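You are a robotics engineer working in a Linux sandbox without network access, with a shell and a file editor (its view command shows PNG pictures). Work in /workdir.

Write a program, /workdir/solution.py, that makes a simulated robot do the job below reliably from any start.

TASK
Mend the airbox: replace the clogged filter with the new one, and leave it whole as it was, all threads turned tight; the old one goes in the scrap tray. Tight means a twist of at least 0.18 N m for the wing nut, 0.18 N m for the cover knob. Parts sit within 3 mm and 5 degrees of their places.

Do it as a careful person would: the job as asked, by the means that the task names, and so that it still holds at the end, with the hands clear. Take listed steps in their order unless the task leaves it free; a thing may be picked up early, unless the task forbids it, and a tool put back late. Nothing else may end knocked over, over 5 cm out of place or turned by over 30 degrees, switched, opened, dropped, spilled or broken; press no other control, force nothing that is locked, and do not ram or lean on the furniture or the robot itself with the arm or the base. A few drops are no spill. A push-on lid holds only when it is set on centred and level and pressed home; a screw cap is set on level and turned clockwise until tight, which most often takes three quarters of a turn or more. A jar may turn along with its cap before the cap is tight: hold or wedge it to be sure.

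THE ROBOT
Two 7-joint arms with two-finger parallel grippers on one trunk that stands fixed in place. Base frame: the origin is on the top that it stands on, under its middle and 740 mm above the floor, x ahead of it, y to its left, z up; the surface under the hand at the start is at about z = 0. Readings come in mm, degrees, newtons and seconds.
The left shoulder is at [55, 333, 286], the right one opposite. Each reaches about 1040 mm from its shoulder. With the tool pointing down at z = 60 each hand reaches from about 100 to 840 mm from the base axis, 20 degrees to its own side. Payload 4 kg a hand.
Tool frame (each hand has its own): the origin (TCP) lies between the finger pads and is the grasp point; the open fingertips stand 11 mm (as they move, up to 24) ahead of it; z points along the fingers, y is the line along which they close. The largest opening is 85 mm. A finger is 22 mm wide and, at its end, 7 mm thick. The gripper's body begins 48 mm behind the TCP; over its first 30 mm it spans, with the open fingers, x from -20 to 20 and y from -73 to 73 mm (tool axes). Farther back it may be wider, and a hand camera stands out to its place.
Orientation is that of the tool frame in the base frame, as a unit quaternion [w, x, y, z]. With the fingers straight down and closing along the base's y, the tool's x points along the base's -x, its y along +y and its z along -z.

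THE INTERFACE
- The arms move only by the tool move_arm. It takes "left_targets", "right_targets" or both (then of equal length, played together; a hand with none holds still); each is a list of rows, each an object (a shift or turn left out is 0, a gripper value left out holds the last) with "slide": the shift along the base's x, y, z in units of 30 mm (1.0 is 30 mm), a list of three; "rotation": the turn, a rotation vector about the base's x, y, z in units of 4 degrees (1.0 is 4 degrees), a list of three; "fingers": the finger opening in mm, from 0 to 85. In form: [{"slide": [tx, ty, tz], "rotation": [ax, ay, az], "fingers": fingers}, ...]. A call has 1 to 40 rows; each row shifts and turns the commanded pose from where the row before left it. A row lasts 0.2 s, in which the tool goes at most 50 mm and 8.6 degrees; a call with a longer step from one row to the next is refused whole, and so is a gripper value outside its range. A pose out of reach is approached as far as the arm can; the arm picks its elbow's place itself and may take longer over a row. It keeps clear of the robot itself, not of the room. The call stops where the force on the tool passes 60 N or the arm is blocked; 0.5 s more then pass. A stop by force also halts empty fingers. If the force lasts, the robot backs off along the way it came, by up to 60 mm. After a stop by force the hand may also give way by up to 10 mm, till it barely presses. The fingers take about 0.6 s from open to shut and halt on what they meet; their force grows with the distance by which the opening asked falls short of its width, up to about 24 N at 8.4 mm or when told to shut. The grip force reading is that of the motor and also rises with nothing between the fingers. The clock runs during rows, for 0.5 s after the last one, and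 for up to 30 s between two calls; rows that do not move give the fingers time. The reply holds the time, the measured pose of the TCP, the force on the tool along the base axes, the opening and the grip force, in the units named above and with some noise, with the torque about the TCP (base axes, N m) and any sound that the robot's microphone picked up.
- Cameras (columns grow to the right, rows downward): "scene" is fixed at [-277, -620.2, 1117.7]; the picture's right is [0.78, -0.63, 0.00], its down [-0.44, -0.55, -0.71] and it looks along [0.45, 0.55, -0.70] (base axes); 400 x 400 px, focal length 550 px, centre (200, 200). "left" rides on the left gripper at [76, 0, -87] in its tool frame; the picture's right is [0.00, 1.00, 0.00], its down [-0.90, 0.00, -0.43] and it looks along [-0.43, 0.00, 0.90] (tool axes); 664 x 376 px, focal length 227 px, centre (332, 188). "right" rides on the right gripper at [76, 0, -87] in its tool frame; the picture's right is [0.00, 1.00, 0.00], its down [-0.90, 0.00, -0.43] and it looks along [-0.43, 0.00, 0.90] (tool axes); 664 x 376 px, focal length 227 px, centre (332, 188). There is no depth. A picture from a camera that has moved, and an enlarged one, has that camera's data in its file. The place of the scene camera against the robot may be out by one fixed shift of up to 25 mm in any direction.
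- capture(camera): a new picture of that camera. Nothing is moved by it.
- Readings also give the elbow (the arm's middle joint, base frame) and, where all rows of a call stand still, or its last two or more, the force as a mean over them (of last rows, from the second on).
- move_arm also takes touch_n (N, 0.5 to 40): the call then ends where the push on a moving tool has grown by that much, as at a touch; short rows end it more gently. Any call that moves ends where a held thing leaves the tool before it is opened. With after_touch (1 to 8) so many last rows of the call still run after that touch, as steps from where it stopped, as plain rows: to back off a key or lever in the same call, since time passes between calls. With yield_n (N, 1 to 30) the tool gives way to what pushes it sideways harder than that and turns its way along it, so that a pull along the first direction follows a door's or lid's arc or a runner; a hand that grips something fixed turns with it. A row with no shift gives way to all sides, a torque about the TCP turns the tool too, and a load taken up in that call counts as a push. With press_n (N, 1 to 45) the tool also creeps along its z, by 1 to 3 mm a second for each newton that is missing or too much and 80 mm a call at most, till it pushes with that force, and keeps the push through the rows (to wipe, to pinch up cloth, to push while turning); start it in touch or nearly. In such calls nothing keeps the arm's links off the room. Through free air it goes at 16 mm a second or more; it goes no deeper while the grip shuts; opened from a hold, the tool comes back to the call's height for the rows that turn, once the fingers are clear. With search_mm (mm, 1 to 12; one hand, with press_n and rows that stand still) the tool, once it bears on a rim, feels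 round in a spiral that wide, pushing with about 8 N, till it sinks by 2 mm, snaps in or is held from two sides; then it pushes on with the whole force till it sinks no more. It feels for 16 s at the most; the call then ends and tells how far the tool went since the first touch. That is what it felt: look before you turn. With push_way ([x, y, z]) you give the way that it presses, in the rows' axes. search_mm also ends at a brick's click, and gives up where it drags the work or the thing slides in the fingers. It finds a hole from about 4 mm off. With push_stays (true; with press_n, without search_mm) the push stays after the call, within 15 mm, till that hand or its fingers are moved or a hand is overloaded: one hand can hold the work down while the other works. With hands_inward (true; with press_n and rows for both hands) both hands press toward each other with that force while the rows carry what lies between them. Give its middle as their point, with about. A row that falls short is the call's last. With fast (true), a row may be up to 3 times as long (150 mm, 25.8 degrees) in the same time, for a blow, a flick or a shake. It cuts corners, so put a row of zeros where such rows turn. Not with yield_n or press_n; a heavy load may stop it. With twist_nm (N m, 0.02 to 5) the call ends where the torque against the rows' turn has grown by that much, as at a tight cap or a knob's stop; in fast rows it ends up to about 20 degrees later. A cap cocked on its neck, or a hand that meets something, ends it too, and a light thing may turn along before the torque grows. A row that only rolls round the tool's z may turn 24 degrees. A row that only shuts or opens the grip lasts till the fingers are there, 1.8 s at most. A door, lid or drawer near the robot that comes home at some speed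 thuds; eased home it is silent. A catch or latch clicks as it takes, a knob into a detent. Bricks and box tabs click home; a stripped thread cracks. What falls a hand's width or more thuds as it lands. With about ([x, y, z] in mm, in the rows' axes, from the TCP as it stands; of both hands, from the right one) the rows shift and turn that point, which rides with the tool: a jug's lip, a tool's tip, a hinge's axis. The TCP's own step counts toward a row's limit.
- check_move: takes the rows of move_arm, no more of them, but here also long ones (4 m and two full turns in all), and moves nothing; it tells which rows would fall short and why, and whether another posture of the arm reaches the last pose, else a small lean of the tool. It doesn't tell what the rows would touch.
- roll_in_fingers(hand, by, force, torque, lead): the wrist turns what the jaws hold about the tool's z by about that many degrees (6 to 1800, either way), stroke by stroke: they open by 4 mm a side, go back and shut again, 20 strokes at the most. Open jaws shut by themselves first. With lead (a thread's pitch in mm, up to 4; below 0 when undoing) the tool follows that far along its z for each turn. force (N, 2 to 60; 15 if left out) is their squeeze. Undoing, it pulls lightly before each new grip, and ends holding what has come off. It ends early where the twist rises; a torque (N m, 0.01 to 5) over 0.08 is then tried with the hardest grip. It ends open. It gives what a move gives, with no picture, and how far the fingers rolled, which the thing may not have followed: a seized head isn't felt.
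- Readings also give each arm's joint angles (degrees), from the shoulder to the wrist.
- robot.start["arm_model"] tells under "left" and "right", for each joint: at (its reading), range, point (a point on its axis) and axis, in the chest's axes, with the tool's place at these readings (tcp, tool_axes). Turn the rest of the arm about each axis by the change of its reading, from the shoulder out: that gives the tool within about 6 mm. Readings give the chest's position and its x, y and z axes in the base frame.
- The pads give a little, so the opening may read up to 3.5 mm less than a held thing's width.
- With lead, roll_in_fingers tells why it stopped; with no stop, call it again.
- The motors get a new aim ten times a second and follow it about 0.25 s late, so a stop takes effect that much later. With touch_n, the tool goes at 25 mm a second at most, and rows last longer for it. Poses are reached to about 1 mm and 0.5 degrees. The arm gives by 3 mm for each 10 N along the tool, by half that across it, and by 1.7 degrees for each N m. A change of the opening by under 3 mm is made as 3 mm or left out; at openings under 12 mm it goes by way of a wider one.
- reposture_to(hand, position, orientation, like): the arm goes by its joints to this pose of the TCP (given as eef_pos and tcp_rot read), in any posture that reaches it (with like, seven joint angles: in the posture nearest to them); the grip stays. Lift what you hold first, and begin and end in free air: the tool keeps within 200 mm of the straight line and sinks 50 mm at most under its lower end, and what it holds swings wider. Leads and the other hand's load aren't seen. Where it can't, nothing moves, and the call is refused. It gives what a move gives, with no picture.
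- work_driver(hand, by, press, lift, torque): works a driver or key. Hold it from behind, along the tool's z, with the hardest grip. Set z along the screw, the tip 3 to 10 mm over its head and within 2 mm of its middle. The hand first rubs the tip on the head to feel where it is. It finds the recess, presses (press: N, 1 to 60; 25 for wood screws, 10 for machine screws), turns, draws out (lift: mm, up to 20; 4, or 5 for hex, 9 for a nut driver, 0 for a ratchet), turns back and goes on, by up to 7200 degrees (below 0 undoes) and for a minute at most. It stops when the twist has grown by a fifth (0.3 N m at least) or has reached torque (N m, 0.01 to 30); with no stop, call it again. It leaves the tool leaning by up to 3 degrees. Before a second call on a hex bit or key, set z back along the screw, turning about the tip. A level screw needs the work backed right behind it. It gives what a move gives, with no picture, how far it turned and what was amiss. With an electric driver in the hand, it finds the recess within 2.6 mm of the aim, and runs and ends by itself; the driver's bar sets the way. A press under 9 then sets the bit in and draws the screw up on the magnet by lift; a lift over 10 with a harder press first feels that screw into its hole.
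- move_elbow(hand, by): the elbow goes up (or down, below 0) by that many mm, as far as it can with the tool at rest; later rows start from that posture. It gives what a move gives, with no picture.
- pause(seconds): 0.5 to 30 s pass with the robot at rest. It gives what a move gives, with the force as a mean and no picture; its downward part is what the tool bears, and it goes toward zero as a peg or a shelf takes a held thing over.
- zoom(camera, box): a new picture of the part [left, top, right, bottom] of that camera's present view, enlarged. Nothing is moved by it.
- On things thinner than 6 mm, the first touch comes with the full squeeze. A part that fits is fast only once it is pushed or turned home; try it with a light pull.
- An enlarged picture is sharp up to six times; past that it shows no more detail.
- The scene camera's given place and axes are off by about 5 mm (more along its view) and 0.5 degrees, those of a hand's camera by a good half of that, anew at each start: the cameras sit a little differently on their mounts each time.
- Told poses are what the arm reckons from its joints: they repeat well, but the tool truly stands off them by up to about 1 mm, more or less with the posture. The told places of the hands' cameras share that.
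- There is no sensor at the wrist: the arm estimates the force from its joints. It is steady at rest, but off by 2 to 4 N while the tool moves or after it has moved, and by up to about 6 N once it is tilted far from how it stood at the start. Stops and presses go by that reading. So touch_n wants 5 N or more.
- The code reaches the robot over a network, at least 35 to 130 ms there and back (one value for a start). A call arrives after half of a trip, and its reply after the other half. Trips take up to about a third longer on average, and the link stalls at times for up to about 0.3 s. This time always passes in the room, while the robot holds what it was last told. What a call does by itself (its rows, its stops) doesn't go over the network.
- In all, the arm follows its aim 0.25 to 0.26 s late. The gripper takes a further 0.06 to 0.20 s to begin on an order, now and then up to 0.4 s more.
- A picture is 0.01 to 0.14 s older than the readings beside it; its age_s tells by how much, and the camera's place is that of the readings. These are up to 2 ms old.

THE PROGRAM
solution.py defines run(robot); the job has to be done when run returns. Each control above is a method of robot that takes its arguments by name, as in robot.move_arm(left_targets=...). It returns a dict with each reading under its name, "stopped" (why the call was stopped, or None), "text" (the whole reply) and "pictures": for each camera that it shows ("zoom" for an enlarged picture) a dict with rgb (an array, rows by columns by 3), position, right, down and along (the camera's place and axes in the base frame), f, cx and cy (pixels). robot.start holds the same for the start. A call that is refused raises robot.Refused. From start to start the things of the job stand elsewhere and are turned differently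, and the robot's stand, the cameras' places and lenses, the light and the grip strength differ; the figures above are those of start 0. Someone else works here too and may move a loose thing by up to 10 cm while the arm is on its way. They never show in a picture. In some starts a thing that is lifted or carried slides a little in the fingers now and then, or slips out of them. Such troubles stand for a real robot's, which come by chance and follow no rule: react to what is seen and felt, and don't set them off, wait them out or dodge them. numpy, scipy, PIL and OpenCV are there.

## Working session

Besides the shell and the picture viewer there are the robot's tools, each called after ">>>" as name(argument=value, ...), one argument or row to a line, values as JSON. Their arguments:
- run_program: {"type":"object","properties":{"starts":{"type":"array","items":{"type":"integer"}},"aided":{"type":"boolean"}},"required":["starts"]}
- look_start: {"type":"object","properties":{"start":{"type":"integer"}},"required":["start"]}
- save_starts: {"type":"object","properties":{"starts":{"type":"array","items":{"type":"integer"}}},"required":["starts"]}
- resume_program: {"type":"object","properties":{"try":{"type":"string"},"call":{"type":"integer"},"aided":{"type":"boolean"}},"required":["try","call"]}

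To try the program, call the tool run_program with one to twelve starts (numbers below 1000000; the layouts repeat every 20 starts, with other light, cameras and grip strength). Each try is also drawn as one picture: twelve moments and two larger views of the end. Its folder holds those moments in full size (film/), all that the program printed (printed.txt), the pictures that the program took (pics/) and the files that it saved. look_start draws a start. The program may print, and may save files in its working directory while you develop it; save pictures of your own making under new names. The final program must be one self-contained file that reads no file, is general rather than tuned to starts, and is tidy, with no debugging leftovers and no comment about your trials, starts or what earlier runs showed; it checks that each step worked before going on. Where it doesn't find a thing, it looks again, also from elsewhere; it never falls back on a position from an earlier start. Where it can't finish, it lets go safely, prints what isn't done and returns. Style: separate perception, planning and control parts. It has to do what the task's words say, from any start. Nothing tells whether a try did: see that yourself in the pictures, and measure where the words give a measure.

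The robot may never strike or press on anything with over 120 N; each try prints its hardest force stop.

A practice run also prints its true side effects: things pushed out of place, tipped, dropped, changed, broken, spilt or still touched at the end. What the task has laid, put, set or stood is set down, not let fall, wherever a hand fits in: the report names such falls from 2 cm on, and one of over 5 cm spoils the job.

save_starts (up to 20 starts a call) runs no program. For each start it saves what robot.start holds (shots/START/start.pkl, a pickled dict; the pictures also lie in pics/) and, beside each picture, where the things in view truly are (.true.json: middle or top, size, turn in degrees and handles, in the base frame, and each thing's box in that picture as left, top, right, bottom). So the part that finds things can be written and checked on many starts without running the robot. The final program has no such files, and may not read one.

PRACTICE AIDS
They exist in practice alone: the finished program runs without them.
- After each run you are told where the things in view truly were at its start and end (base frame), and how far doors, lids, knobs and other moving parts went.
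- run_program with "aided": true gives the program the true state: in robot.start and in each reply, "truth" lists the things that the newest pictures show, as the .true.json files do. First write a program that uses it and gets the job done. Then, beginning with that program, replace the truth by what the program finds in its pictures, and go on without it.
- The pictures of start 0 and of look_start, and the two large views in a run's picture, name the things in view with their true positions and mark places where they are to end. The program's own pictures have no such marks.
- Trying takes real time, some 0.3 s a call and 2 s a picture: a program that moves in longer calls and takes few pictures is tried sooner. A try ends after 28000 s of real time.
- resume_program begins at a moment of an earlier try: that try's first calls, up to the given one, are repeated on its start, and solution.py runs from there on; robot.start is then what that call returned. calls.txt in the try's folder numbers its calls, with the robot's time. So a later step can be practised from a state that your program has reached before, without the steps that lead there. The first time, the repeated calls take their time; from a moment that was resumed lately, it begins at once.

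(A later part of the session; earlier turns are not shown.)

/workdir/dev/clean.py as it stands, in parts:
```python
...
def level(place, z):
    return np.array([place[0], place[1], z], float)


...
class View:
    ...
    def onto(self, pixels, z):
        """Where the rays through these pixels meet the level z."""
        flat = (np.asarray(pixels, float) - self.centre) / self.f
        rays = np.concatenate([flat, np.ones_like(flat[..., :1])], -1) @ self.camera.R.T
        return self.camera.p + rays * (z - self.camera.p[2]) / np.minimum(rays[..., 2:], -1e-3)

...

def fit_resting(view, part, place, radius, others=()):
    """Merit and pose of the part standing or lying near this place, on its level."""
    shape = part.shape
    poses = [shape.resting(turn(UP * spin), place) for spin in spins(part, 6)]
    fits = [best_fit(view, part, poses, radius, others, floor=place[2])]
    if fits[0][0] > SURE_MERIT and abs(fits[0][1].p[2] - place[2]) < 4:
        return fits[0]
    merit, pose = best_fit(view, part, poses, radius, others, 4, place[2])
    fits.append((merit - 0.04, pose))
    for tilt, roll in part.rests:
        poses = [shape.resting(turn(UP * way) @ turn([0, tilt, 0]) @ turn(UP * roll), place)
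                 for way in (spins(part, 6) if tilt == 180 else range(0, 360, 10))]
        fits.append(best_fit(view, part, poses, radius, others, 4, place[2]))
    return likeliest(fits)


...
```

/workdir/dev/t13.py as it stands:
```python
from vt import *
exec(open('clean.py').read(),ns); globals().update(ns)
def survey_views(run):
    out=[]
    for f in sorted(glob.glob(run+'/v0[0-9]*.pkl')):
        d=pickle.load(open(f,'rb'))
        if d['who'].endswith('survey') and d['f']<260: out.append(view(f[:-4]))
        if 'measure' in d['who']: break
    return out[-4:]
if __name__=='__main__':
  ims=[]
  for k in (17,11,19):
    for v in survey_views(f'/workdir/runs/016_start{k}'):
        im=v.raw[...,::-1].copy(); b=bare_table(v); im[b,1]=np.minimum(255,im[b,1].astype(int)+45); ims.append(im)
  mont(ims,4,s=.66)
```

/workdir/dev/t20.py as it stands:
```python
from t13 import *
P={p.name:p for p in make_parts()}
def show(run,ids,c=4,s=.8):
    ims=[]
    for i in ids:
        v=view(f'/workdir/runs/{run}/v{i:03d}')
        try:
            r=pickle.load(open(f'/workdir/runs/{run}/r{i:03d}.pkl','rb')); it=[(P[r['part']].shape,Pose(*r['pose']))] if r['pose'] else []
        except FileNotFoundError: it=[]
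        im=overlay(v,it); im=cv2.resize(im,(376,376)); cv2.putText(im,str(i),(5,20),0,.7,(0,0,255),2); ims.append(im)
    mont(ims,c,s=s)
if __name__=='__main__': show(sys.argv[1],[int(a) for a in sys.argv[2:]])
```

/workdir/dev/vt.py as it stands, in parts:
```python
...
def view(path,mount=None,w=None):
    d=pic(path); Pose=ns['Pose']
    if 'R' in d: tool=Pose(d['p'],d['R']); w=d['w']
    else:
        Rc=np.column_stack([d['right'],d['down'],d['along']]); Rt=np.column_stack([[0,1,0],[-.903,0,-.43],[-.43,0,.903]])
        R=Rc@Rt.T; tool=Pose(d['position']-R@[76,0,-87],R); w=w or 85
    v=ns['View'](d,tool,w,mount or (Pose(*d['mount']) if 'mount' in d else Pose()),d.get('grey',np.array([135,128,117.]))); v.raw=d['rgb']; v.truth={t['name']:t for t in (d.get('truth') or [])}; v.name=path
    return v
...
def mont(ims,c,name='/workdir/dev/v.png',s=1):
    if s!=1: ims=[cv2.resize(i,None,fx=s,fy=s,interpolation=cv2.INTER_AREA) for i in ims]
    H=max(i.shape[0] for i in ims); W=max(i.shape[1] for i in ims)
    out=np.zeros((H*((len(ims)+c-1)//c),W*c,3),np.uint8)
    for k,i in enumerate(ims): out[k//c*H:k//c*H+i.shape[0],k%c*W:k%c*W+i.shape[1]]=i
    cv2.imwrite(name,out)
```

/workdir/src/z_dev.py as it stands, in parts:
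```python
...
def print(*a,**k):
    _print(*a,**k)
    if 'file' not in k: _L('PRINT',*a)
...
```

>>> run_program(
  starts=[40,43,46,47,51,54],
  aided=true,
)

```text
start 40: the program ran to its end; ended at 1353 s after 803 calls; force stops 0; side effects: none; picture: runs/021_start40/film.png
truly, at the start (base frame, mm): new filter middle [425.0, 236.0, 25.0], turned -55.0 degrees; airbox cover middle [250.0, 150.0, 80.0], turned -90.0 degrees; cover knob middle [250.0, 150.0, 136.0], turned -90.0 degrees; scrap tray top [370.0, -230.0, 4.0], turned -90.0 degrees; ball bearing middle [290.0, -90.0, 7.0], turned -85.0 degrees; leaflet middle [612.0, 242.0, 133.0], turned -89.0 degrees; scrap tray middle [370.0, -230.0, 15.0], turned -90.0 degrees
truly, at the end (base frame, mm): new filter middle [380.0, 230.0, 25.0], turned -51.0 degrees; filter retainer middle [200.0, -11.0, 6.0], turned -130.0 degrees; airbox cover middle [400.0, 110.0, 44.0], turned 66.0 degrees; wing nut middle [421.0, -50.0, 10.0], turned -153.0 degrees; cover knob middle [340.0, 11.0, 12.0], turned 123.0 degrees; clogged filter middle [250.0, 150.0, 61.0], turned -90.0 degrees; scrap tray top [370.0, -230.0, 4.0], turned -90.0 degrees; scrap tray middle [370.0, -230.0, 15.0], turned -90.0 degrees
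  wing nut: the fingers met something on their way down
  wing nut: the fingers met something on their way down
0 wing nut OK [0, 0, 0] 122s
1 cover knob OK [174] 144s
2 retainer OK [0] 27s
3 wing nut OK [0] 36s
4 new filter OK [0] 64s
5 cover knob OK [0] 24s
6 cover OK [0] 28s
  wing nut: the fingers did not close on it squarely
7 wing nut OK [97, 118] 314s

start 43: the program ran to its end; ended at 1214 s after 713 calls; force stops 0; side effects: none; picture: runs/021_start43/film.png
truly, at the start (base frame, mm): new filter middle [320.0, 273.0, 25.0], turned 65.0 degrees; airbox cover middle [200.0, 100.0, 80.0], turned -90.0 degrees; cover knob middle [200.0, 100.0, 136.0], turned -90.0 degrees; scrap tray top [320.0, -280.0, 4.0], turned -90.0 degrees; leaflet middle [557.0, 80.0, 133.0], turned -94.0 degrees; ball bearing middle [240.0, -140.0, 7.0], turned -85.0 degrees; scrap tray middle [320.0, -280.0, 15.0], turned -90.0 degrees
truly, at the end (base frame, mm): new filter middle [320.0, 273.0, 25.0], turned 65.0 degrees; filter retainer middle [400.0, 229.0, 6.0], turned 75.0 degrees; airbox cover middle [346.0, -4.0, 44.0], turned -87.0 degrees; wing nut middle [201.0, -47.0, 6.0], turned 170.0 degrees; cover knob middle [340.0, 150.0, 12.0], turned 167.0 degrees; clogged filter middle [200.0, 100.0, 61.0], turned -90.0 degrees; scrap tray top [320.0, -280.0, 4.0], turned -90.0 degrees; scrap tray middle [320.0, -280.0, 15.0], turned -90.0 degrees
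0 wing nut OK [0] 78s
  cover knob: it could not be got hold of from above
1 cover knob OK [53, 0] 185s
2 retainer OK [0] 90s
  wing nut: the hand met something on its way down
  wing nut: the hand met something on its way down
  wing nut: the hand met something on its way down
  wing nut: the hand met something on its way down
  wing nut: the hand met something on its way down
  wing nut: it is not to be seen in the fingers
clearing the right hand: it is not to be seen in the fingers
3 wing nut FAILED [118, 118, 118, 118, 118, 118] 340s

start 46: the program ran to its end; ended at 744 s after 450 calls; force stops 0; side effects: none; picture: runs/021_start46/film.png
truly, at the start (base frame, mm): new filter middle [362.0, 444.0, 25.0], turned 11.0 degrees; airbox cover middle [283.0, 212.0, 80.0], turned -135.0 degrees; cover knob middle [283.0, 212.0, 136.0], turned -135.0 degrees; scrap tray top [99.0, -141.0, 4.0], turned -135.0 degrees; leaflet middle [592.0, 156.0, 133.0], turned -147.0 degrees; ball bearing middle [141.0, 14.0, 7.0], turned -130.0 degrees; scrap tray middle [99.0, -141.0, 15.0], turned -135.0 degrees
truly, at the end (base frame, mm): new filter middle [362.0, 444.0, 25.0], turned 11.0 degrees; filter retainer middle [202.0, 289.0, 6.0], turned 165.0 degrees; airbox cover middle [180.0, 110.0, 44.0], turned -135.0 degrees; wing nut middle [265.0, 283.0, 7.0], turned -101.0 degrees; cover knob middle [280.0, 50.0, 12.0], turned 47.0 degrees; clogged filter middle [283.0, 212.0, 61.0], turned -136.0 degrees; scrap tray top [99.0, -141.0, 4.0], turned -135.0 degrees; oil bottle middle [240.0, -424.0, 102.0], turned -125.0 degrees
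  wing nut: it slipped out of the fingers
looking for the wing nut: the hand met something on its way down
looking for the wing nut: the hand met something on its way down
looking for the wing nut: the hand met something on its way down
  wing nut: the fingers met something on their way down
  wing nut: the hand met something on its way down
  wing nut: the hand met something on its way down
  wing nut: the fingers met something on their way down
  wing nut: the fingers met something on their way down
0 wing nut FAILED [0, 97, 97, 97] 310s

start 47: the program ran to its end; ended at 886 s after 568 calls; force stops 0; side effects: none; picture: runs/021_start47/film.png
truly, at the start (base frame, mm): new filter middle [258.0, 256.0, 25.0], turned 24.0 degrees; airbox cover middle [200.0, -50.0, 80.0], turned -90.0 degrees; cover knob middle [200.0, -50.0, 136.0], turned -90.0 degrees; scrap tray top [320.0, -430.0, 4.0], turned -90.0 degrees; leaflet middle [544.0, 134.0, 133.0], turned -78.0 degrees; ball bearing middle [240.0, -290.0, 7.0], turned -85.0 degrees; scrap tray middle [320.0, -430.0, 15.0], turned -90.0 degrees
truly, at the end (base frame, mm): new filter middle [258.0, 256.0, 25.0], turned 24.0 degrees; filter retainer middle [320.0, 70.0, 6.0], turned 135.0 degrees; airbox cover middle [360.0, -130.0, 44.0], turned -90.0 degrees; wing nut middle [206.0, -290.0, 10.0], turned -83.0 degrees; cover knob middle [360.0, -10.0, 12.0], turned 42.0 degrees; clogged filter middle [200.0, -50.0, 61.0], turned -90.0 degrees; scrap tray top [320.0, -430.0, 4.0], turned -90.0 degrees; scrap tray middle [320.0, -430.0, 15.0], turned -90.0 degrees; ball bearing middle [243.0, -295.0, 7.0], turned -86.0 degrees
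0 wing nut OK [118] 156s
1 cover knob OK [0] 27s
2 retainer OK [0] 29s
  wing nut: the fingers met something on their way down
  wing nut: the fingers met something on their way down
  wing nut: the fingers met something on their way down
  wing nut: the left arm did not get where it was sent
  wing nut: the fingers met something on their way down
  wing nut: the fingers met something on their way down
3 wing nut FAILED [0, 0, 0, 0, 0] 182s

start 51: the program ran to its end; ended at 2399 s after 777 calls; force stops 0; side effects: none; picture: runs/021_start51/film.png
truly, at the start (base frame, mm): new filter middle [234.0, 430.0, 25.0], turned 173.0 degrees; airbox cover middle [250.0, 150.0, 80.0], turned -90.0 degrees; cover knob middle [250.0, 150.0, 136.0], turned -90.0 degrees; scrap tray top [370.0, -230.0, 4.0], turned -90.0 degrees; leaflet middle [511.0, 365.0, 133.0], turned -93.0 degrees; ball bearing middle [290.0, -90.0, 7.0], turned -85.0 degrees; spray can middle [690.0, 650.0, 98.0], turned -100.0 degrees; scrap tray middle [370.0, -230.0, 15.0], turned -90.0 degrees
truly, at the end (base frame, mm): new filter middle [234.0, 430.0, 25.0], turned 173.0 degrees; filter retainer middle [459.0, -70.0, 6.0], turned -120.0 degrees; airbox cover middle [380.0, 30.0, 44.0], turned -90.0 degrees; wing nut middle [401.0, -82.0, 10.0], turned 144.0 degrees; cover knob middle [221.0, -10.0, 12.0], turned -84.0 degrees; clogged filter middle [250.0, 150.0, 61.0], turned -90.0 degrees; scrap tray top [370.0, -230.0, 4.0], turned -90.0 degrees; scrap tray middle [370.0, -230.0, 15.0], turned -90.0 degrees; leaflet middle [511.0, 365.0, 133.0], turned -93.0 degrees
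  wing nut: it is nowhere to be seen
  wing nut: it is nowhere to be seen
  wing nut: it is nowhere to be seen
  wing nut: it is nowhere to be seen
  wing nut: it is nowhere to be seen
  wing nut: it is nowhere to be seen
0 wing nut FAILED [] 1954s

start 54: the program ran to its end; ended at 2049 s after 1097 calls; force stops 0; side effects: none; picture: runs/021_start54/film.png
truly, at the start (base frame, mm): new filter middle [348.0, 331.0, 25.0], turned -61.0 degrees; airbox cover middle [200.0, 0.0, 80.0], turned -90.0 degrees; cover knob middle [200.0, 0.0, 136.0], turned -90.0 degrees; scrap tray top [320.0, -380.0, 4.0], turned -90.0 degrees; leaflet middle [553.0, 184.0, 133.0], turned -101.0 degrees; ball bearing middle [240.0, -240.0, 7.0], turned -85.0 degrees; scrap tray middle [320.0, -380.0, 15.0], turned -90.0 degrees
truly, at the end (base frame, mm): new filter middle [481.0, -190.0, 25.0], turned -75.0 degrees; filter retainer middle [361.0, -210.0, 6.0], turned -126.0 degrees; airbox cover middle [240.0, 270.0, 44.0], turned 23.0 degrees; wing nut middle [580.0, -150.0, 10.0], turned -5.0 degrees; cover knob middle [341.0, 210.0, 12.0], turned 1.0 degrees; clogged filter middle [200.0, 0.0, 61.0], turned -90.0 degrees; scrap tray top [320.0, -380.0, 4.0], turned -90.0 degrees; scrap tray middle [320.0, -380.0, 15.0], turned -90.0 degrees; ball bearing middle [240.0, -240.0, 7.0], turned -85.0 degrees; oil bottle middle [620.0, -480.0, 102.0], turned -80.0 degrees
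0 wing nut OK [96] 71s
  cover knob: it is nowhere to be seen
1 cover knob OK [176] 652s
2 retainer OK [0] 38s
3 wing nut OK [0] 28s
4 new filter OK [0] 41s
5 cover knob OK [0] 21s
  cover: the fingers met something on their way down
  cover: it slipped out of the fingers
6 cover OK [90, 90, 90] 366s
  wing nut: it slipped out of the fingers
7 wing nut OK [96, 0] 178s
```

```bash
cd /workdir/runs; awk '/^DROP/{f=1} f' 021_start51/log.txt | grep "fit_\|DROP\|PRINT\|swing\|move" | sed 's/ F \[.*//; s/  */ /g; s/recover>locate>//; s/sightings>//; s/fit_resting//; s/ T .*//' | cut -c1-120 | head -24; cd ../dev; cat > t24.py <<'E'
from t13 import *
run=sys.argv[1]; H=np.load(f'/workdir/runs/{run}/heights.npy')
ims=[cv2.resize(cv2.applyColorMap(np.uint8(np.clip(H*3+40*(H>0),0,255)),cv2.COLORMAP_JET)[::-1,::-1],None,fx=2,fy=2,interpolation=0)]
for i in sys.argv[2:]: ims.append(view(f'/workdir/runs/{run}/v{int(i):03d}').raw[::-1,::-1,::-1])
mont(ims,2)
E
```

```text
DROP wing nut [300. -10. 117.83] 45
#283 t447 r travel>move 24 [314.4 -19.7 259.7] yaw -59 w 85.1
 v055  scan wing nut met 0.23 [397.41 -69.27 9.1 ] tilt 93.0 spin 158 col 0.33
 v056  scan wing nut met 0.0 NONE
 v057  scan wing nut met 0.03 [240.37 119.27 9.86] tilt 94.0 spin 168 col 0.04
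 v058  scan wing nut met 0.01 [ 312.41 -188.22 11.76] tilt 0.0 spin 91 col 0.00
 v059  scan wing nut met 0.0 NONE
 v060  scan wing nut met 0.07 [272.52 154. 11.61] tilt 0.0 spin 79 col 0.11
 v061  scan wing nut met 0.03 [220.23 112.48 9.66] tilt 97.0 spin -16 col 0.02
 v062  scan wing nut met 0.0 NONE
 v063  scan wing nut met 0.0 NONE
 v064  scan wing nut met 0.0 NONE
 v065  scan wing nut met 0.08 [240.36 139.84 8.06] tilt 119.5 spin 178 col 0.11
#296 t501 r travel>move 23 [313.9 -18.9 259.6] yaw 121 w 85.1
 v067  scan wing nut met 0.24 [403.4 -81.08 12.31] tilt 0.0 spin 150 col 0.85
 v068  scan wing nut met 0.24 [250.77 111.3 93.27] tilt 90.9 spin 136 col 0.18
 v069  scan wing nut met 0.0 NONE
 v070  scan wing nut met 0.0 NONE
 v071  scan wing nut met 0.0 NONE
 v072  scan wing nut met 0.0 NONE
 v073  scan wing nut met 0.0 [271.89 149.41 8.41] tilt 119.4 spin 61 col 0.00
 v074  scan wing nut met 0.0 NONE
 v075  scan wing nut met 0.0 NONE
 v076  scan wing nut met 0.0 NONE
```

```bash
cd /workdir/dev; grep "scan wing nut" ../runs/021_start51/log.txt | awk '{for(i=1;i<=NF;i++) if($i=="met" && $(i+1)>0.2) print}' | sed 's/  */ /g; s/recover>locate>sightings>scan//; s/fit_resting//; s/ T .*//' | head -12; python3 t20.py 021_start51 55 67 68 54
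```

```text
 v055   wing nut met 0.23 [397.41 -69.27 9.1 ] tilt 93.0 spin 158 col 0.33
 v067   wing nut met 0.24 [403.4 -81.08 12.31] tilt 0.0 spin 150 col 0.85
 v068   wing nut met 0.24 [250.77 111.3 93.27] tilt 90.9 spin 136 col 0.18
 v078   wing nut met 0.21 [222.42 159.65 10.08] tilt 93.0 spin 134 col 0.17
 v080   wing nut met 0.21 [404.45 -88.98 7.57] tilt 120.3 spin 25 col 0.57
 v081   wing nut met 0.22 [ 435.86 -481.8 9.14] tilt 90.0 spin 80 col 0.19
 v094   wing nut met 0.26 [407.26 -84.24 12.11] tilt 4.0 spin 145 col 0.80
 v095   wing nut met 0.23 [232.94 130.9 93.13] tilt 93.3 spin 105 col 0.19
 v107   wing nut met 0.21 [389.87 -73.03 7.19] tilt 101.2 spin 112 col 0.30
 v120   wing nut met 0.22 [400.05 -72.3 7.12] tilt 120.1 spin 176 col 0.60
 v122   wing nut met 0.22 [399.27 -99.25 9.45] tilt 96.4 spin 14 col 0.42
 v124   wing nut met 0.25 [396.88 -68.64 9.06] tilt 92.8 spin 157 col 0.37
```

View /workdir/dev/v.png

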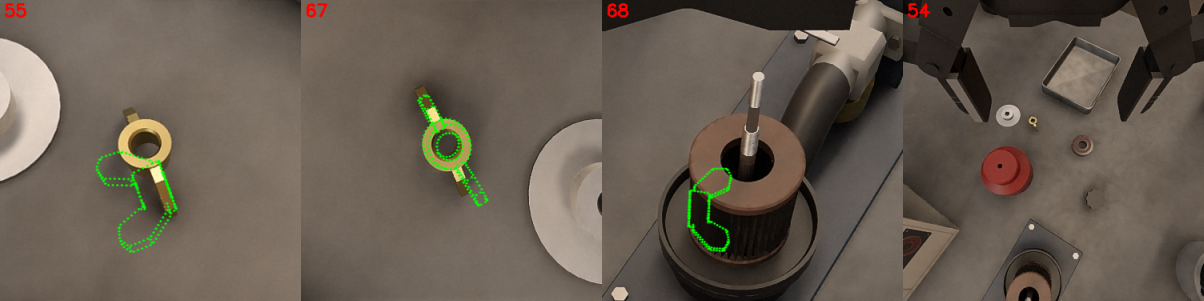

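```bash
cd /workdir/runs; cat > ../dev/dr.sh <<'E'
#!/bin/sh
# dr.sh run n : brief trace of the nth drop
awk -v n=$2 '/^DROP/{k++} k==n+1' /workdir/runs/$1/log.txt | grep "see_in_hand\|see_resting\|PRINT\|close>\|DROP\|FOUND\|release\|stopped" | grep -v "on_level\|let_go" | sed 's/ F \[.*J/ J/; s/ E \[[^]]*\]//; s/  */ /g; s/\. / /g; s/recover>//; s/take_loose>//; s/locate>inspect>//; s/ col [0-9.]*//;s/recognise//; s/fit_resting//; s/ [0-9.]*s$//; s/_close>close>fingers 3/CLOSE/; s/stopped in.*//; s/lower_onto>//; s/\.0\b//g' | cut -c1-${W:-150}
E
chmod +x ../dev/dr.sh; ../dev/dr.sh 021_start43 1 | head -22; ../dev/dr.sh 021_start43 3 | head -22
```

```text
DROP cover knob [320 90 167.61] 30
 v073  see_resting cover knob met 0.55 [305.34 114.82 14.01] tilt 52.9 spin 119 T [306, 115, 14] [-13, 41] -145 53
FOUND cover knob [305.38 114.79 14.16] tilt 53
#363 t574 r grasp>close>fingers 3 [304 119.4 31.8] yaw -79 w 36.3 J [ 42 52 -34 91 37 49 10.] 
 v074  see_in_hand cover knob met [0.65, 0.66, 0.63] [307.04 106.27 18.3 ] tilt 52.5 spin 119 T [305, 116, 26] [0, 53] -145 52
 v076  park>see_in_hand cover knob met [0.63, 0.62, 0.22] [419 210.48 28.27] tilt 0.5 spin 59 T [419, 210, 40] [28, 52] 167 0
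#371 t584 r park>feel_down>rise 11 [410.6 204.1 26 ] yaw -139 w 36.3 J [ 87 60 31 114 -8 -34 -32.] 
#374 t588 r park>release>fingers 3 [410.7 203 25.1] yaw -139 w 54.3 J [ 87 60 31 114 -8 -34 -32.] 
 v078  see_resting cover knob met 0.53 [419.64 210.53 11.17] tilt 0 spin 23 T [419, 211, 12] [0, 23] 167 0
#384 t610 r grasp>close>fingers 3 [415.5 211.3 29.4] yaw -12 w 34.5 J [64 59 2 64 16 54 95.] 
 v079  see_in_hand cover knob met [0.44, 0.44, 0.44] [419.48 210.87 12.33] tilt 0.1 spin -13 T [420, 211, 24] [12, 35] 167 0
 v081  park>see_in_hand cover knob met [0.46, 0.46, 0.46] [400.53 189.82 29.88] tilt 0.5 spin -13 T [401, 190, 42] [30, 53] 167 0
#391 t617 r park>feel_down>rise 11 [396.6 190.9 29.3] yaw -13 w 34.5 J [64 56 1 71 17 51 92.] 
#394 t620 r park>release>fingers 3 [396.4 190.4 28.7] yaw -13 w 54 J [64 56 1 71 17 51 92.] 
 v083  see_resting cover knob met 0.55 [400.41 189.66 11.01] tilt 0 spin 23 T [400, 190, 12] [0, 23] 167 0
#402 t628 r grasp>close>fingers 3 [396.1 190.6 29.7] yaw -13 w 34.5 J [65 56 1 72 18 50 92.] 
 v084  see_in_hand cover knob met [0.41, 0.41, 0.41] [399.86 190.15 11.21] tilt 0.4 spin 23 T [400, 190, 23] [11, 34] 167 0
 v086  park>see_in_hand cover knob met [0.44, 0.45, 0.46] [400.35 189.98 29.65] tilt 0.2 spin 58 T [401, 190, 41] [30, 53] 167 0
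#409 t635 r park>feel_down>rise 11 [396.9 191.5 29.5] yaw -13 w 34.5 J [64 56 1 71 17 52 92.] 
#412 t638 r park>release>fingers 3 [396.5 191 29.1] yaw -13 w 54 J [65 56 1 71 17 51 92.] 
 v088  see_resting cover knob met 0.55 [400.3 189.74 11.28] tilt 0 spin 22 T [400, 190, 12] [0, 23] 167 0
#420 t647 r grasp>close>fingers 3 [396.4 190.5 29.3] yaw -13 w 34.5 J [65 56 1 71 18 51 92.] 
DROP wing nut [240 -50 127.84] -30
 v155  see_resting wing nut met 0.51 [304.34 -60.14 6.72] tilt 118.3 spin 18 T [304, -60, 6] [-6, 18] 19 118
FOUND wing nut [303.99 -60.27 6.02] tilt 118
#617 t1035 r grasp>travel>feel_down>rise 14 [307.7 -70.1 73 ] yaw 109 w 52.5 J [-10 42 -38 130 -39 18 -53.] 
PRINT wing nut: the hand met something on its way down
 v157  see_resting wing nut met 0.54 [304.48 -59.82 6.65] tilt 118.3 spin 18 T [304, -60, 6] [-6, 18] 19 118
FOUND wing nut [304.18 -59.92 6.05] tilt 118
#631 t1061 r grasp>travel>feel_down>rise 14 [307.5 -66.3 77.4] yaw 109 w 52.5 J [ 27 28 -16 124 -4 24 -108.] 
PRINT wing nut: the hand met something on its way down
 v159  see_resting wing nut met 0.52 [304.53 -60.31 6.81] tilt 118.3 spin 18 T [304, -60, 6] [-6, 18] 19 118
FOUND wing nut [304.11 -60.46 6 ] tilt 118
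#647 t1096 r grasp>travel>feel_down>rise 14 [307.4 -71 69.3] yaw -71 w 52.5 J [-24 56 -62 130 43 18 47.] 
PRINT wing nut: the hand met something on its way down
 v161  see_resting wing nut met 0.53 [304.54 -60.13 6.75] tilt 118.3 spin 18 T [304, -60, 6] [-6, 18] 19 118
FOUND wing nut [304.2 -60.24 6.07] tilt 118
#661 t1123 r grasp>travel>feel_down>rise 14 [306.6 -67.1 74.4] yaw -71 w 52.5 J [ 2 39 -52 124 44 31 25.] 
PRINT wing nut: the hand met something on its way down
 v163  see_resting wing nut met 0.52 [304.31 -59.98 6.83] tilt 118.3 spin 18 T [304, -60, 6] [-6, 18] 19 118
FOUND wing nut [303.91 -60.12 6.03] tilt 118
#677 t1155 r grasp>travel>feel_down>rise 14 [306.4 -69.1 68.3] yaw 109 w 52.5 J [-11 43 -39 130 -37 16 -55.] 
PRINT wing nut: the hand met something on its way down
 v165  see_resting wing nut met 0.52 [304.46 -60.19 6.6 ] tilt 118.3 spin 18 T [304, -60, 6] [-6, 18] 19 118
```

```bash
cd /workdir/runs; ../dev/dr.sh 021_start40 0 | head -8; ../dev/dr.sh 021_start40 7 | head -24;  ../dev/dr.sh 021_start54 6 | head -30; awk '/^DROP/{k++} k==2' 021_start54/log.txt | grep "scan cover knob\|PRINT\|FOUND" | awk '{for(i=1;i<=NF;i++) if(($i=="met" && $(i+1)>0.25)||$i=="PRINT"||$i=="FOUND") print}' | sed 's/  */ /g; s/recover>locate>sightings>scan//; s/fit_resting//; s/ [0-9.]*s$//' | head
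```

```text
DROP wing nut [320 -10 113.84] 0
 v057  see_resting wing nut met 0 NONE T [371, 31, 10] [0, 19] -17 0
 v061  see_resting wing nut met 0.76 [370.41 30.54 9.08] tilt 0 spin 162 T [371, 31, 10] [0, 19] -17 0
FOUND wing nut [370.6 30.48 9.5 ] tilt 0
#296 t452 r grasp>feel_down>rise 11 [370.2 30.8 35 ] yaw 162 w 46.4 J [ 57 43 12 100 -14 39 -55.] 
PRINT wing nut: the fingers met something on their way down
 v063  see_resting wing nut met 0.73 [370.26 30.55 9.34] tilt 0 spin 162 T [371, 31, 10] [0, 19] -17 0
FOUND wing nut [370.18 30.58 9.5 ] tilt 0
DROP wing nut [420 -10 169.67] 45
 v187  see_resting wing nut met 0.62 [501.31 67.45 7.3 ] tilt 96.6 spin -137 T [501, 67, 7] [-6, 20] -121 97
FOUND wing nut [501.17 67.34 6.92] tilt 97
#736 t1227 r grasp>close>fingers 3 [502.3 68.4 30.6] yaw -34 w 9.3 J [53 54 11 76 2 49 99.] 
PRINT wing nut: the fingers did not close on it squarely
 v189  see_resting wing nut met 0.62 [493.71 63.91 6.39] tilt 118.4 spin -31 T [494, 64, 6] [-6, 18] -30 118
FOUND wing nut [493.53 63.75 5.95] tilt 118
#760 t1289 r grasp>close>fingers 3 [488.2 55.5 25.6] yaw 59 w 36.8 J [ 60 52 38 115 -115 42 -56.] 
 v190  see_in_hand wing nut met [0.64, 0.64, 0.62] [497.13 70.95 21.62] tilt 117.5 spin -33 T [494, 64, 18] [6, 29] -30 117
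 v192  park>see_in_hand wing nut met [0.72, 0.72, 0.72] [439.85 -10.31 29.81] tilt 13.5 spin -152 T [439, -8, 39] [28, 50] -152 14
#770 t1308 r park>feel_down>rise 11 [449.5 -26.3 18.7] yaw -61 w 36.8 J [-29 109 -87 82 40 64 86.] 
#773 t1312 r park>release>fingers 3 [449.9 -26.4 18.6] yaw -60 w 53.1 J [-28 109 -87 81 39 65 86.] 
 v194  see_resting wing nut met 0.69 [440.7 -11.08 8.84] tilt 0 spin 27 T [441, -10, 10] [0, 19] -153 0
#785 t1331 r grasp>close>fingers 3 [440.1 -11.6 26.8] yaw -154 w 14.7 J [ 40 45 -0 96 0 39 -14.] 
 v196  park>see_in_hand wing nut met [0.73, 0.73, 0.36] [419.52 -50.41 30.13] tilt 0.1 spin 27 T [420, -50, 41] [31, 50] -153 0
#792 t1339 r park>feel_down>rise 11 [419.7 -50.5 26.5] yaw -154 w 14.7 J [ 37 42 -1 104 1 34 -12.] 
#795 t1342 r park>release>fingers 3 [419.7 -50.6 26.2] yaw -154 w 46.1 J [ 37 42 -1 104 1 34 -12.] 
 v197  see_resting wing nut met 0.74 [420.21 -50.19 9.29] tilt 0 spin 27 T [421, -50, 10] [0, 19] -153 0
PRINT 7 wing nut OK [97, 118]
DROP cover [340 -50 158.] 60
 v295  see_resting cover met 0.53 [333.14 -48.13 40.1 ] tilt 89.9 spin 155 T [333, -48, 41] [-15, 97] 65 90
FOUND cover [333.06 -47.71 41.04] tilt 90
#815 t1504 r grasp>feel_down>rise 11 [296.7 -30.2 59.9] yaw 155 w 69.9 J [108 46 51 121 -15 27 -79.] 
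#817 t1505 r grasp>feel_down>rise 2 [297 -30.9 56.9] yaw 155 w 69.9 J [107 46 50 122 -15 26 -78.] 
PRINT cover: the fingers met something on their way down
 v297  see_resting cover met 0.53 [332.82 -48.35 40.02] tilt 90 spin 155 T [333, -48, 41] [-15, 97] 65 90
FOUND cover [332.77 -47.89 41.02] tilt 90
#832 t1533 r grasp>close>fingers 3 [301.1 -31.7 51.4] yaw 155 w 54 J [ 81 40 44 119 -45 39 -32.] 
 v298  see_in_hand cover met [0.68, 0.43, 0.22] [372.25 -66.37 51.89] tilt 89.2 spin 154 T [334, -47, 53] [-3, 109] 65 90
#835 t1536 r park>travel>rise 2 [300.9 -31.9 105.5] yaw 155 w 0 J [ 86 34 51 117 -36 46 -39.] 
PRINT cover: it slipped out of the fingers
 v331  see_resting cover met 0.53 [304.51 -38.64 40.26] tilt 90.1 spin 157 T [305, -38, 41] [-16, 98] 67 90
FOUND cover [304.44 -38.36 41 ] tilt 90
#892 t1682 r grasp>close>fingers 3 [276.8 -26.9 52.3] yaw 156 w 53.6 J [ 75 33 17 122 1 25 -84.] 
 v332  see_in_hand cover met [0.59, 0.33, 0.22] [350.79 -58.52 52.68] tilt 89.6 spin 157 T [311, -40, 53] [-3, 109] 67 90
 v334  park>see_in_hand cover met [0.51, 0.13, 0.14] [235.87 251.23 57.16] tilt 44.2 spin 37 T [260, 270, 89] [19, 159] -1 45
#900 t1700 r park>feel_down>rise 11 [273.9 280.1 92.5] yaw 37 w 53.6 J [ 71 47 -17 93 74 37 75.] 
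#903 t1703 r park>release>fingers 3 [274.3 279.8 92.5] yaw 37 w 76.8 J [ 71 47 -17 93 75 37 75.] 
 v336  see_resting cover met 0.12 [276.78 268.74 42.61] tilt 89.9 spin 61 T [287, 305, 42] [-27, 112] -70 115
 v349  see_resting cover met 0.58 [286.45 304.07 41.48] tilt 115.1 spin 57 T [287, 305, 42] [-27, 112] -70 115
#936 t1784 l grasp>close>fingers 3 [309.6 337.2 33.7] yaw -124 w 54 J [-25 54 4 109 -26 67 -6.] 
 v350  see_in_hand cover met [0.5, 0.09, 0.08] [260.84 273.73 72.84] tilt 114.9 spin 57 T [286, 304, 55] [-14, 124] -71 115
 v352  park>see_in_hand cover met [0.52, 0.17, 0.16] [258.05 246.59 38.37] tilt 0.5 spin 57 T [262, 245, 81] [37, 126] 26 0
#944 t1796 l park>feel_down>rise 13 [257 236.5 84.6] yaw -124 w 53.6 J [ 102 57 26 129 26 50 -160.] 
#947 t1798 l park>release>fingers 3 [256.2 236.7 84.5] yaw -124 w 76.8 J [ 103 58 26 129 26 50 -160.] 
 v354  see_resting cover met 0.52 [260.71 242.3 44.06] tilt 0.4 spin 57 T [261, 243, 44] [0, 88] 23 0
#957 t1825 r grasp>close>fingers 3 [260.5 242.7 92.5] yaw -78 w 54 J [ 60 54 -23 66 21 65 19.] 
 v356  park>see_in_hand cover met [0.57, 0.56, 0.22] [239.13 269.84 29.49] tilt 0.2 spin 57 T [239, 270, 74] [29, 118] 23 0
#963 t1832 r park>feel_down>rise 11 [239.6 270.5 92.4] yaw -78 w 54 J [ 64 56 -22 60 20 67 17.] 
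 v073   cover knob met 0.28 [224.97 24.34 102.61] tilt 89.6 spin -178 col 0.64 T [325.0, 183.0, 13.0] [0.0, 26.0] -92.0 175
 v076   cover knob met 0.33 [215.46 166.98 21.86] tilt 88.1 spin 107 col 0.97 T [325.0, 183.0, 13.0] [0.0, 26.0] -92.0 175
 v078   cover knob met 0.36 [197.97 149.61 16.87] tilt 91.1 spin 107 col 1.00 T [325.0, 183.0, 13.0] [0.0, 26.0] -92.0 175
 v079   cover knob met 0.33 [180.45 149.56 17.3 ] tilt 91.0 spin 107 col 1.00 T [325.0, 183.0, 13.0] [0.0, 26.0] -92.0 175
 v082   cover knob met 0.36 [187.92 149.54 19.95] tilt 91.1 spin 108 col 1.00 T [325.0, 183.0, 13.0] [0.0, 26.0] -92.0 175
 v103   cover knob met 0.26 [212.58 175.36 21.91] tilt 90.4 spin -72 col 0.81 T [325.0, 183.0, 13.0] [0.0, 26.0] -92.0 175
 v106   cover knob met 0.33 [178.92 150.18 18.36] tilt 89.5 spin 106 col 1.00 T [325.0, 183.0, 13.0] [0.0, 26.0] -92.0 175
 v120   cover knob met 0.26 [190.18 121.4 20.88] tilt 84.5 spin 105 col 1.00 T [325.0, 183.0, 13.0] [0.0, 26.0] -92.0 175
 v131   cover knob met 0.26 [213.09 117.92 19.01] tilt 91.9 spin 18 col 0.75 T [325.0, 183.0, 13.0] [0.0, 26.0] -92.0 175
 v135   cover knob met 0.34 [218.05 165.23 20.18] tilt 90.2 spin 19 col 0.74 T [325.0, 183.0, 13.0] [0.0, 26.0] -92.0 175
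```

```bash
cd /workdir/runs; awk '/^DROP/{k++} k==2' 021_start54/log.txt | grep "cover knob met\|PRINT\|FOUND\|sightings>travel>move\|inspect>travel>move" | awk '/PRINT|FOUND|move/ || /\[3[0-4][0-9]\.[0-9]* +1[6-9][0-9]/' | sed 's/ F \[.*//; s/  */ /g; s/recover>locate>//; s/sightings>//; s/fit_resting//; s/ T .*//' | cut -c1-100| head -40
```

```text
#347 t542 r travel>move 32 [316.8 123. 261.3] yaw -49 w 84.7
 v069  scan cover knob met 0.15 [338.02 192.4 17.21] tilt 92.5 spin 157 col 1.00
#363 t591 r travel>move 23 [316.9 122.8 260.8] yaw 131 w 84.7
 v084  scan cover knob met 0.16 [345.42 194.14 13.6 ] tilt 0.0 spin 9 col 1.00
#377 t634 r travel>move 12 [316.4 122.3 260.8] yaw -139 w 84.7
#392 t679 r travel>move 6 [379.9 38.7 421. ] yaw -180 w 84.7
 v111  scan cover knob met 0.21 [348.95 193.84 18.6 ] tilt 85.3 spin 65 col 1.00
#407 t728 r travel>move 24 [278.9 -2.1 421. ] yaw 0 w 84.7
#408 t728 r travel>move 1 [279.7 0.6 420.1] yaw 0 w 84.7
 v125  scan cover knob met 0.25 [325.7 185.95 15.87] tilt 44.3 spin -91 col 1.00
#427 t783 l travel>move 5 [360.4 378.6 419.8] yaw 180 w 85.1
#437 t804 r travel>move 2 [ 360.1 -259.3 420. ] yaw -180 w 84.7
 v148  scan cover knob met 0.2 [343.79 190.63 15.1 ] tilt 49.0 spin 123 col 1.00
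PRINT cover knob: it is nowhere to be seen
#450 t832 r travel>move 17 [317.7 124.1 259.4] yaw -49 w 84.7
 v156  scan cover knob met 0.14 [337.54 195.59 17.74] tilt 90.3 spin -52 col 1.00
#466 t883 r travel>move 23 [317.9 124. 259.5] yaw 131 w 84.7
 v171  scan cover knob met 0.16 [341.63 196.97 18.98] tilt 87.5 spin -44 col 1.00
#481 t928 r travel>move 12 [318. 124.2 260.3] yaw -139 w 84.7
 v185  scan cover knob met 0.17 [345.31 195.3 19.11] tilt 85.9 spin 144 col 1.00
#497 t976 r travel>move 6 [381.1 39.9 420.5] yaw -180 w 84.7
#512 t1024 r travel>move 24 [279.8 -0.6 420.3] yaw -0 w 84.7
 v214  scan cover knob met 0.26 [325.78 185.88 15.88] tilt 44.5 spin -91 col 1.00
#523 t1055 l travel>move 5 [361. 379.2 419.8] yaw -180 w 85.1
 v222  scan cover knob met 0.15 [336.8 197.57 19.14] tilt 88.4 spin -175 col 1.00
#533 t1076 r travel>move 2 [ 360.4 -259.6 419.7] yaw -180 w 84.7
 v229  scan cover knob met 0.5 [321.42 184.02 11.37] tilt 174.5 spin 142 col 1.00
#536 t1083 r inspect>travel>move 12 [322.4 183.6 128.7] yaw -109 w 54.7
#538 t1084 r inspect>travel>move 2 [322.5 183.7 70.3] yaw -109 w 54.7
 v231  inspect>see_resting cover knob met 0.54 [324.27 181.7 12.72] tilt 176.3 spin 128 col 1.00
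 v231 on_level inspect>see_resting cover knob met [0.54] [324.01 180.94 23.98] tilt 176.3 spin 128 c
FOUND cover knob [324.24 181.63 12.55] tilt 176
 v232 recognise recover>take_loose>see_in_hand cover knob met [0.59, 0.59, 0.59] [324.86 181.35 36.4
 v232 on_level recover>take_loose>see_in_hand cover knob met [0.58] [324.69 181.19 36.28] tilt 176.3
#557 t1116 r recover>take_loose>locate>inspect>travel>move 28 [259.2 290.6 129.4] yaw -6 w 53.6
#561 t1136 r recover>take_loose>locate>inspect>travel>move 11 [259.7 290.7 109.1] yaw -6 w 54.3
#562 t1137 r recover>take_loose>locate>inspect>travel>move 1 [258.8 289.7 73.6] yaw -6 w 54.3
#581 t1170 r recover>take_loose>locate>inspect>travel>move 11 [258.6 288. 129.6] yaw -134 w 54.7
#583 t1171 r recover>take_loose>locate>inspect>travel>move 2 [259. 288.3 72. ] yaw -135 w 54.7
PRINT 1 cover knob OK [176] 652s
```

```bash
cd /workdir/dev; cat > t25.py <<'E'
from t20 import *
k=P['cover knob']
for i in (69,84,111,125,148,156):
    v=view(f'/workdir/runs/021_start54/v{i:03d}')
    c=v.onto(np.array(v.rgb.shape[1::-1])/2,11.5)
    out=[]
    for place,rad in ((level(c,1),23),(np.array([325,183,1.]),10)):
        m,p=fit_resting(v,k,place,rad); out.append('%.2f %s %.0f'%(m,p(k.shape.middle).round(),p.tilt))
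    print(i,c.round(),out)
show('021_start54',[69,84,111,125])
E
python3 t25.py
```

```text
69 [335. 210.  12.] ['0.14 [326. 188.  15.] 50', '0.57 [325. 182.  11.] 176']
84 [341. 209.  12.] ['0.17 [337. 190.  19.] 86', '0.54 [323. 183.  12.] 175']
111 [342. 211.  12.] ['0.20 [349. 194.  19.] 85', '0.48 [322. 183.  12.] 175']
125 [335. 205.  12.] ['0.25 [326. 186.  16.] 44', '0.50 [325. 183.  12.] 175']
148 [340. 204.  12.] ['0.19 [344. 191.  15.] 49', '0.51 [321. 184.  11.] 174']
156 [336. 212.  12.] ['0.15 [346. 198.  18.] 92', '0.55 [325. 182.  12.] 176']
```

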